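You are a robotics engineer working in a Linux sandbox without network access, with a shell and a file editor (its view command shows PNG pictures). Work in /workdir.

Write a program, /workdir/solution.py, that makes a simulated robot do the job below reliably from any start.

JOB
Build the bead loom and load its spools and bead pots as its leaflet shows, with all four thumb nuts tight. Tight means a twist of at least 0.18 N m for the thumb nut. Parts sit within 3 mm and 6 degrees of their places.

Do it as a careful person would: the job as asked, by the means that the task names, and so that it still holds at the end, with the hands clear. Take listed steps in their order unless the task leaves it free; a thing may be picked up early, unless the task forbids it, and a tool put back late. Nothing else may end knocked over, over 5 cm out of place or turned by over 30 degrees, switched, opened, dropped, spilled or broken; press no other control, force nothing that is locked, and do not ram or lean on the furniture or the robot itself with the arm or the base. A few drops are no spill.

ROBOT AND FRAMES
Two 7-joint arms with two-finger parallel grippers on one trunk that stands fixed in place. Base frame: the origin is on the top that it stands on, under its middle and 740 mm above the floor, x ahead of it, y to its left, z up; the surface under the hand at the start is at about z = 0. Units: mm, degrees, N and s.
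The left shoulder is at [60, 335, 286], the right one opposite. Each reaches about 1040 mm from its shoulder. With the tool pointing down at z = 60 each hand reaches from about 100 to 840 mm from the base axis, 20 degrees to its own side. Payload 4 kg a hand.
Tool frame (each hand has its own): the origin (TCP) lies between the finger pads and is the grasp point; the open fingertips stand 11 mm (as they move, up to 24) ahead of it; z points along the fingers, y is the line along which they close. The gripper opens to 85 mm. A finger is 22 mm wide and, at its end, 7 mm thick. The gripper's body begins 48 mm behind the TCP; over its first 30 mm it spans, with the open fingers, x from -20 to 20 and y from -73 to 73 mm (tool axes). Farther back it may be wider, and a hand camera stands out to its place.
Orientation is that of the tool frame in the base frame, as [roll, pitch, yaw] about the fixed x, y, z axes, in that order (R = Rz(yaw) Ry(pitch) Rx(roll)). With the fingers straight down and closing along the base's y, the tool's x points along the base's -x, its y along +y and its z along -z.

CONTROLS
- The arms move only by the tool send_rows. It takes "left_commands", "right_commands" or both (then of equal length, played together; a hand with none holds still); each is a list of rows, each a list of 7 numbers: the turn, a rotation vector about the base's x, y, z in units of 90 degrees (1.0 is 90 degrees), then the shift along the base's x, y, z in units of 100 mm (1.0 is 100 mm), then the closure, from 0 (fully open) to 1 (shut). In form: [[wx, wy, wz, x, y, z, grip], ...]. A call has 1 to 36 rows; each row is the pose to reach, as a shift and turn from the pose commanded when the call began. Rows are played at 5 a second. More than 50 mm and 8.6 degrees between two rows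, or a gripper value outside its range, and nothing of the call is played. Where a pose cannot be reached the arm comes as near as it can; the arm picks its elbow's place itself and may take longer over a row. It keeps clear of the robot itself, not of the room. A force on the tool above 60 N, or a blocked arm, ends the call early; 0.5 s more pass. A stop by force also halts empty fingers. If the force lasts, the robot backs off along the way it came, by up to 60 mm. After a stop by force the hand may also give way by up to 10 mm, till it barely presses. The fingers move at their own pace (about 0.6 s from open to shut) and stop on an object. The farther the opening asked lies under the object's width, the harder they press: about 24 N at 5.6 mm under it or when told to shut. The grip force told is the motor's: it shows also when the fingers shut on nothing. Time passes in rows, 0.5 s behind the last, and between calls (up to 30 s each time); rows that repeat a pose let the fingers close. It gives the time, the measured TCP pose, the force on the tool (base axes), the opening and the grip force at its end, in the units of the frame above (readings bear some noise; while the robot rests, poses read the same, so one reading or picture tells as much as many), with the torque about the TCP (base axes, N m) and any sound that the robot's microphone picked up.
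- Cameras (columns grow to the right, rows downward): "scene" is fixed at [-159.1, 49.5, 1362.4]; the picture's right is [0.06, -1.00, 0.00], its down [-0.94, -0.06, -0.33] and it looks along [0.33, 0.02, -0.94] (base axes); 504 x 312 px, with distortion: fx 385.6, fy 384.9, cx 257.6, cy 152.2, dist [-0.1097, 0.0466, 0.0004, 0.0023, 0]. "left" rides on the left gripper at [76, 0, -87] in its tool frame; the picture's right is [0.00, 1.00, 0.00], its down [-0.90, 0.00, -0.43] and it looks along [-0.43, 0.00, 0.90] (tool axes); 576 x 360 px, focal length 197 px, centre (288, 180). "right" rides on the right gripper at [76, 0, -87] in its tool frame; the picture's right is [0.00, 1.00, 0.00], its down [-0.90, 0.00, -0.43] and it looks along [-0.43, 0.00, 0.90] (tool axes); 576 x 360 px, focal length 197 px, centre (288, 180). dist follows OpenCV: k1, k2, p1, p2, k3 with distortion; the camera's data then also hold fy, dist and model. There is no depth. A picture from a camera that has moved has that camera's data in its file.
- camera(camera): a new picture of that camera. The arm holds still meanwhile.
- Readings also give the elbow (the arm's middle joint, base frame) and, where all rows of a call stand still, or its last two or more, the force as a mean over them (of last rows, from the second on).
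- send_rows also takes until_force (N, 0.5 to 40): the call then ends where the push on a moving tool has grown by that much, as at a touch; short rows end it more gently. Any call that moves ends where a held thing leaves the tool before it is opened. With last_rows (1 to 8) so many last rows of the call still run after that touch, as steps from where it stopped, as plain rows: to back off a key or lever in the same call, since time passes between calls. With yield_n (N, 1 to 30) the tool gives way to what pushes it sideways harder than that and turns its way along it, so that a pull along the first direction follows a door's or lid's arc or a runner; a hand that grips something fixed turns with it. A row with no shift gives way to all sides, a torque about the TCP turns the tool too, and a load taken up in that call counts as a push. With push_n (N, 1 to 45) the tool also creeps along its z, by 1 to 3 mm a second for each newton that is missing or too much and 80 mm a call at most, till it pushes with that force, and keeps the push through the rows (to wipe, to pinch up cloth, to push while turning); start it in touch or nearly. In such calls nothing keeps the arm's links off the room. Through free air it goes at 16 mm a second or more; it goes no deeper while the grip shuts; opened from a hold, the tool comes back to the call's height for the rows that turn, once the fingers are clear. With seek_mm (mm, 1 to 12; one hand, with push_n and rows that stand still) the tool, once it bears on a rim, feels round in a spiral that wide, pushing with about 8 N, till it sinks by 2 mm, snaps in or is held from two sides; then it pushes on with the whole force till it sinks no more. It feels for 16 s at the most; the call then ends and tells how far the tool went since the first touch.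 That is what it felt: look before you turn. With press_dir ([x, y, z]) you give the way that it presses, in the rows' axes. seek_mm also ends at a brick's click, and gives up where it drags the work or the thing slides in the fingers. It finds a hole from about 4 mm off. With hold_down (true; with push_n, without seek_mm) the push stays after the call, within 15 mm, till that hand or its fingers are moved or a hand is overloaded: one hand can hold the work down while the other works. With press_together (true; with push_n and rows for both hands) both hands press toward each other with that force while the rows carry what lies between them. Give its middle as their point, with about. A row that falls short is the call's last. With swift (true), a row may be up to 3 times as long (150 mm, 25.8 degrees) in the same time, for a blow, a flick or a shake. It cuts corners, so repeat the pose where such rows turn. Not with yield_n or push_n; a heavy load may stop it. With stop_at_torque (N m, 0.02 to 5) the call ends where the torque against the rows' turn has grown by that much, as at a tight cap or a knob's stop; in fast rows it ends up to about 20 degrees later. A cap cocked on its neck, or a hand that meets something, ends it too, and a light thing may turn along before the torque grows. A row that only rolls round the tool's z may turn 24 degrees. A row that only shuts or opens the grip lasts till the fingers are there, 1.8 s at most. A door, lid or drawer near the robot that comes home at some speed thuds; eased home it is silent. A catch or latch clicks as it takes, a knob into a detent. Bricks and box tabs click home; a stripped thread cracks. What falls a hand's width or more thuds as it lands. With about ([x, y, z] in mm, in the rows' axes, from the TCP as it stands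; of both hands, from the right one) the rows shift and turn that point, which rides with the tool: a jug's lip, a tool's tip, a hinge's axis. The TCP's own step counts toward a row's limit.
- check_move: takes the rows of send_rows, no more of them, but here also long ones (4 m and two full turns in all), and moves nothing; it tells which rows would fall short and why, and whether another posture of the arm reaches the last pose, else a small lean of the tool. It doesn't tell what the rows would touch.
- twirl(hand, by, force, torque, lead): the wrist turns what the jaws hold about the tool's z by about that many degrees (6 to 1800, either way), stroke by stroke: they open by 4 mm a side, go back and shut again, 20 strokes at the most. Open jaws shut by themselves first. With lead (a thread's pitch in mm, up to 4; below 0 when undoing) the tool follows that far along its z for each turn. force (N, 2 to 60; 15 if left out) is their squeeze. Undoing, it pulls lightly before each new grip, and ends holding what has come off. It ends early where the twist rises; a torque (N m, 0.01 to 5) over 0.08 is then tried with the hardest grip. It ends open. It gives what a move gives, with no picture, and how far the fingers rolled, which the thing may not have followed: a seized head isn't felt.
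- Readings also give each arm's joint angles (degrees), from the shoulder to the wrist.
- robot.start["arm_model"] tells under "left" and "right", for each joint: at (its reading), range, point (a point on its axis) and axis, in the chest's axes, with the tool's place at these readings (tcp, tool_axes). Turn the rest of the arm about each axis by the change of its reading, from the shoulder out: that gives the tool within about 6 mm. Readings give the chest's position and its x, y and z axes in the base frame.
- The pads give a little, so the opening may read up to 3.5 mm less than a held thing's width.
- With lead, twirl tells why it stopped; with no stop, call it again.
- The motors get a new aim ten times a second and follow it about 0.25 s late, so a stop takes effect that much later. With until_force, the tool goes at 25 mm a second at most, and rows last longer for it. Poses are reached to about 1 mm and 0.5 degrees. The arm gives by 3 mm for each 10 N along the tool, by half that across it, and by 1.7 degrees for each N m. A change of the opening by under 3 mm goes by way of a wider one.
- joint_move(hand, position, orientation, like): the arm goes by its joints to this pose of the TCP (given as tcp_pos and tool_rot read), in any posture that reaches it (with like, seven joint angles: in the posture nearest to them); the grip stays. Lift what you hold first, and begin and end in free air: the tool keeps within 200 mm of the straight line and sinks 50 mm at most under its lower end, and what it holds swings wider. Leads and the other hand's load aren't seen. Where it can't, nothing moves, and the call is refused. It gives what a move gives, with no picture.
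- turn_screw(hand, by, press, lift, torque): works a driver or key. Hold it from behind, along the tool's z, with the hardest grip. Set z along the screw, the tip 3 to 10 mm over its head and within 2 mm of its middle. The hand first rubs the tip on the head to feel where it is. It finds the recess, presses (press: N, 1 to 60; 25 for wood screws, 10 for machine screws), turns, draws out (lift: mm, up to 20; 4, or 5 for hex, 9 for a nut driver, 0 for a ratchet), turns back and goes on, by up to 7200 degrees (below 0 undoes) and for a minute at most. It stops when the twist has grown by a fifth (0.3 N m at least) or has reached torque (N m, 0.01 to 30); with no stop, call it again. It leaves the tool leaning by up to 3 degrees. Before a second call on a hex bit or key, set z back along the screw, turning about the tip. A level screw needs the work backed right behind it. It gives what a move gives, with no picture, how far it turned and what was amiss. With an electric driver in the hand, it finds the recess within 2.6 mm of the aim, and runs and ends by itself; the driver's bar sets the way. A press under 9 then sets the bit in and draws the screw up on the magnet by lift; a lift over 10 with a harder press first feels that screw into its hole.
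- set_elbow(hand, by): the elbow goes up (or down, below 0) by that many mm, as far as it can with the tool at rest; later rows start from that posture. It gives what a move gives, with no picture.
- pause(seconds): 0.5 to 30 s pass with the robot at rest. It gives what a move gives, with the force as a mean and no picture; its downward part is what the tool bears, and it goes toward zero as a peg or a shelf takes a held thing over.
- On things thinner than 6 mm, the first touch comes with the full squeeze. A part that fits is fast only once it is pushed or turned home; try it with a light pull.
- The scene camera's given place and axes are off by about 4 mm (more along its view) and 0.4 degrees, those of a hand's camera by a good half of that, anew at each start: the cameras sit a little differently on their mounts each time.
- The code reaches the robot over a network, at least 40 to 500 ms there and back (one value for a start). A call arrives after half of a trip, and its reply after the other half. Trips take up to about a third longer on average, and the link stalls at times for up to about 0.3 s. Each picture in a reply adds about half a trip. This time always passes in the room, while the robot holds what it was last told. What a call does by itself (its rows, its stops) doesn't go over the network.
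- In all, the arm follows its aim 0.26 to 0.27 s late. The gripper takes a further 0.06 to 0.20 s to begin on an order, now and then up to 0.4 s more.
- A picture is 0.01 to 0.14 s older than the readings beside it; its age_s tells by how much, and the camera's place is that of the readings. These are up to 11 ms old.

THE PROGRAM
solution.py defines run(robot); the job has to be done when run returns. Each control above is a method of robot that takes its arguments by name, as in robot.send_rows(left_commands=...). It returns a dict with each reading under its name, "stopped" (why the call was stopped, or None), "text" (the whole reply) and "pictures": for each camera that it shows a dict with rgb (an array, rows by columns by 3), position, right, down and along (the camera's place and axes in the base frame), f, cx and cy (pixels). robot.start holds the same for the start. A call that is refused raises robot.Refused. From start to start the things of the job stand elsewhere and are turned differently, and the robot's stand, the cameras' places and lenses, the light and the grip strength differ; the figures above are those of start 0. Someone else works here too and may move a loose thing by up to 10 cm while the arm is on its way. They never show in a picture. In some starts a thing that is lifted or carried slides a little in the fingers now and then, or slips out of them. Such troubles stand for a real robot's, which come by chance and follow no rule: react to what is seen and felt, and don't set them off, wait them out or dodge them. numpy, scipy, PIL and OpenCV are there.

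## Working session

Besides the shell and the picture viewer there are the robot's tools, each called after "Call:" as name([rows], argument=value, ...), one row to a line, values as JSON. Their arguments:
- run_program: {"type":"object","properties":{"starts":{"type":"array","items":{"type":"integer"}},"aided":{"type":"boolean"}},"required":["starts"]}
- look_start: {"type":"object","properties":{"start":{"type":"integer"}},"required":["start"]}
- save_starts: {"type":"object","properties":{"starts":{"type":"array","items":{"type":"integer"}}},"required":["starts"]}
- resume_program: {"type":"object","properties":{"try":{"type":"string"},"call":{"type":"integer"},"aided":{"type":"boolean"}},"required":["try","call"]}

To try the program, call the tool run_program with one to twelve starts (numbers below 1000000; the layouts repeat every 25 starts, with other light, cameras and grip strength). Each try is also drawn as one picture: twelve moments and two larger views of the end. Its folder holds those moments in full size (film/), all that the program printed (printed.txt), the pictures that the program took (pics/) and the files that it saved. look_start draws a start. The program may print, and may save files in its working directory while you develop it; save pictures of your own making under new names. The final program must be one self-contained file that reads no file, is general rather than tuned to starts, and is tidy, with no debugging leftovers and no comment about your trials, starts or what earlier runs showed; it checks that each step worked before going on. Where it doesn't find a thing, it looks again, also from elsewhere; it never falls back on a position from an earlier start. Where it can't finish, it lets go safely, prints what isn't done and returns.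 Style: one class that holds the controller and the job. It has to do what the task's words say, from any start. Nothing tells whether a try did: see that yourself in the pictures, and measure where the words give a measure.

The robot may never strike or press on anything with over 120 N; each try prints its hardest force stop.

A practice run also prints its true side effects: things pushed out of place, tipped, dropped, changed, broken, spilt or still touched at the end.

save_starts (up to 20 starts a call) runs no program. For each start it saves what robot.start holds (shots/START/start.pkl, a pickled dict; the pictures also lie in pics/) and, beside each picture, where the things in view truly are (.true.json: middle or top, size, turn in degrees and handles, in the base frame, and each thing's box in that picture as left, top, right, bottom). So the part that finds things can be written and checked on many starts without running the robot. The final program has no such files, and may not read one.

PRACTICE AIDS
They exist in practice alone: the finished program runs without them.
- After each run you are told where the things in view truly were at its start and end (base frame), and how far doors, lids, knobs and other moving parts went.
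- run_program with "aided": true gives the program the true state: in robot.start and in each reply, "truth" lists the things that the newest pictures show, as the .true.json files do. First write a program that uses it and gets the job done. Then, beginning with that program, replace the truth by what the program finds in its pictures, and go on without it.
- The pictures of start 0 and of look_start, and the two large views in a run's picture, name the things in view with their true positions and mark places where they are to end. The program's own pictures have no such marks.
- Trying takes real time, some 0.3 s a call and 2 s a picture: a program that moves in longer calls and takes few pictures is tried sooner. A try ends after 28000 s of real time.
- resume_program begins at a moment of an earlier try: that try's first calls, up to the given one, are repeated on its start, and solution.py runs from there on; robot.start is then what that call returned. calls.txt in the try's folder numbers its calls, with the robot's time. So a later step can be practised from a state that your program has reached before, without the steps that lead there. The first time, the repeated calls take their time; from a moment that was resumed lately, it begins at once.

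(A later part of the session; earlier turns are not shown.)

View /workdir/v/a.png

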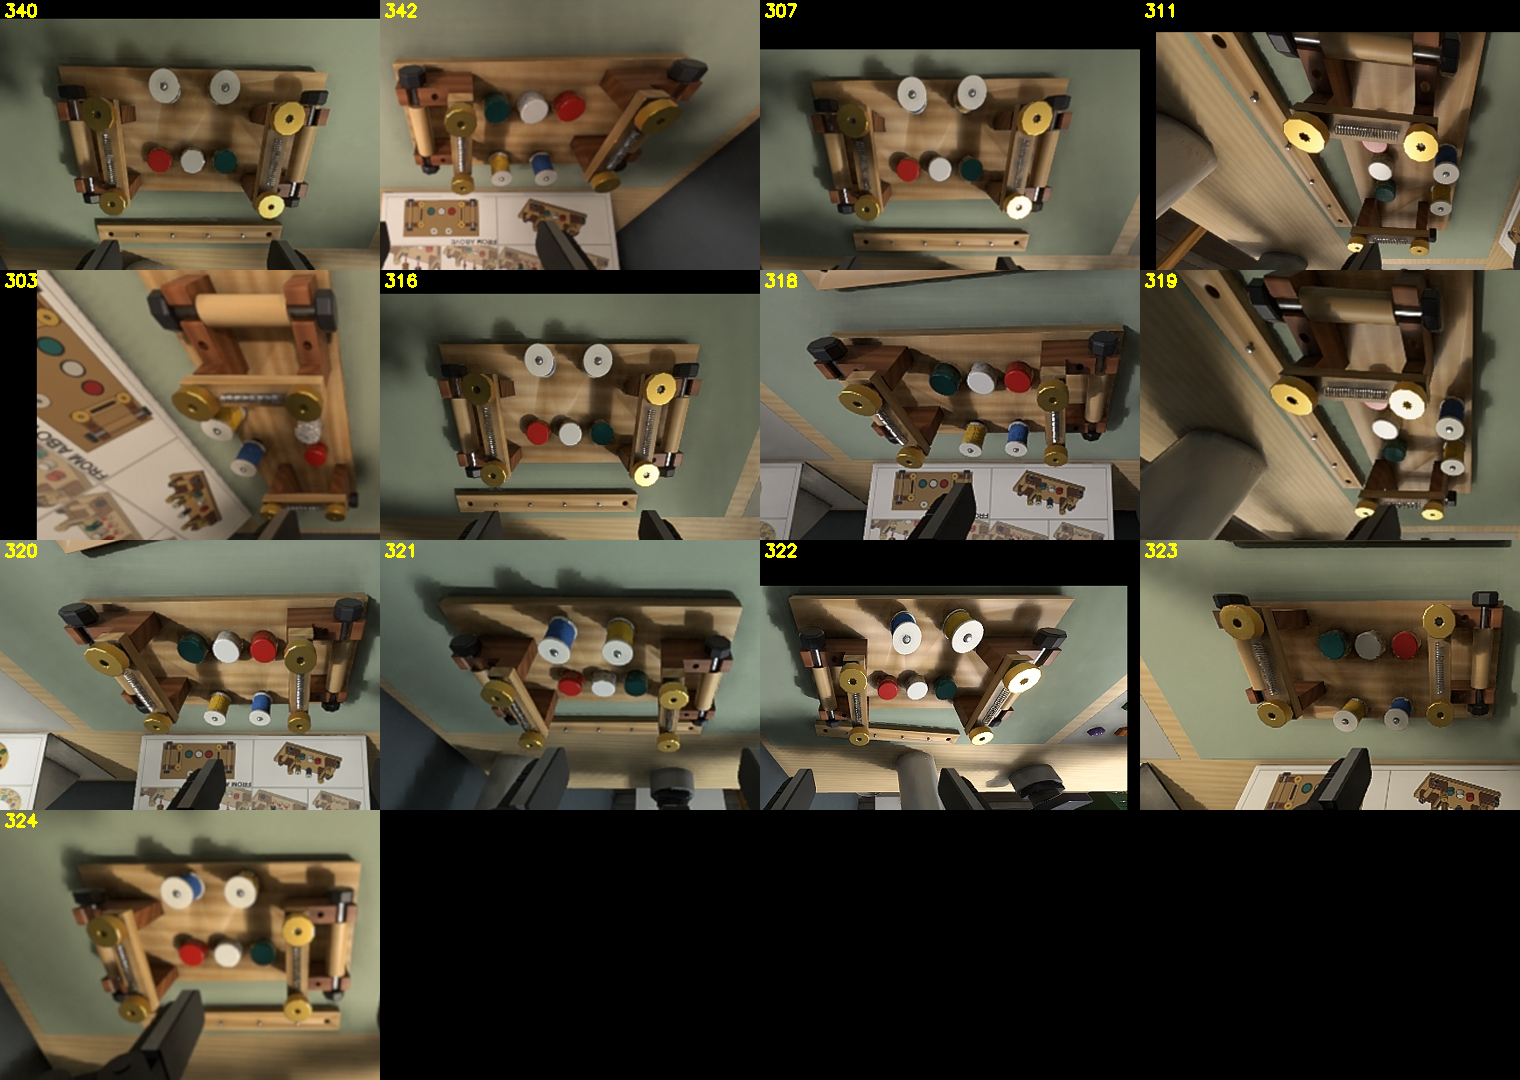

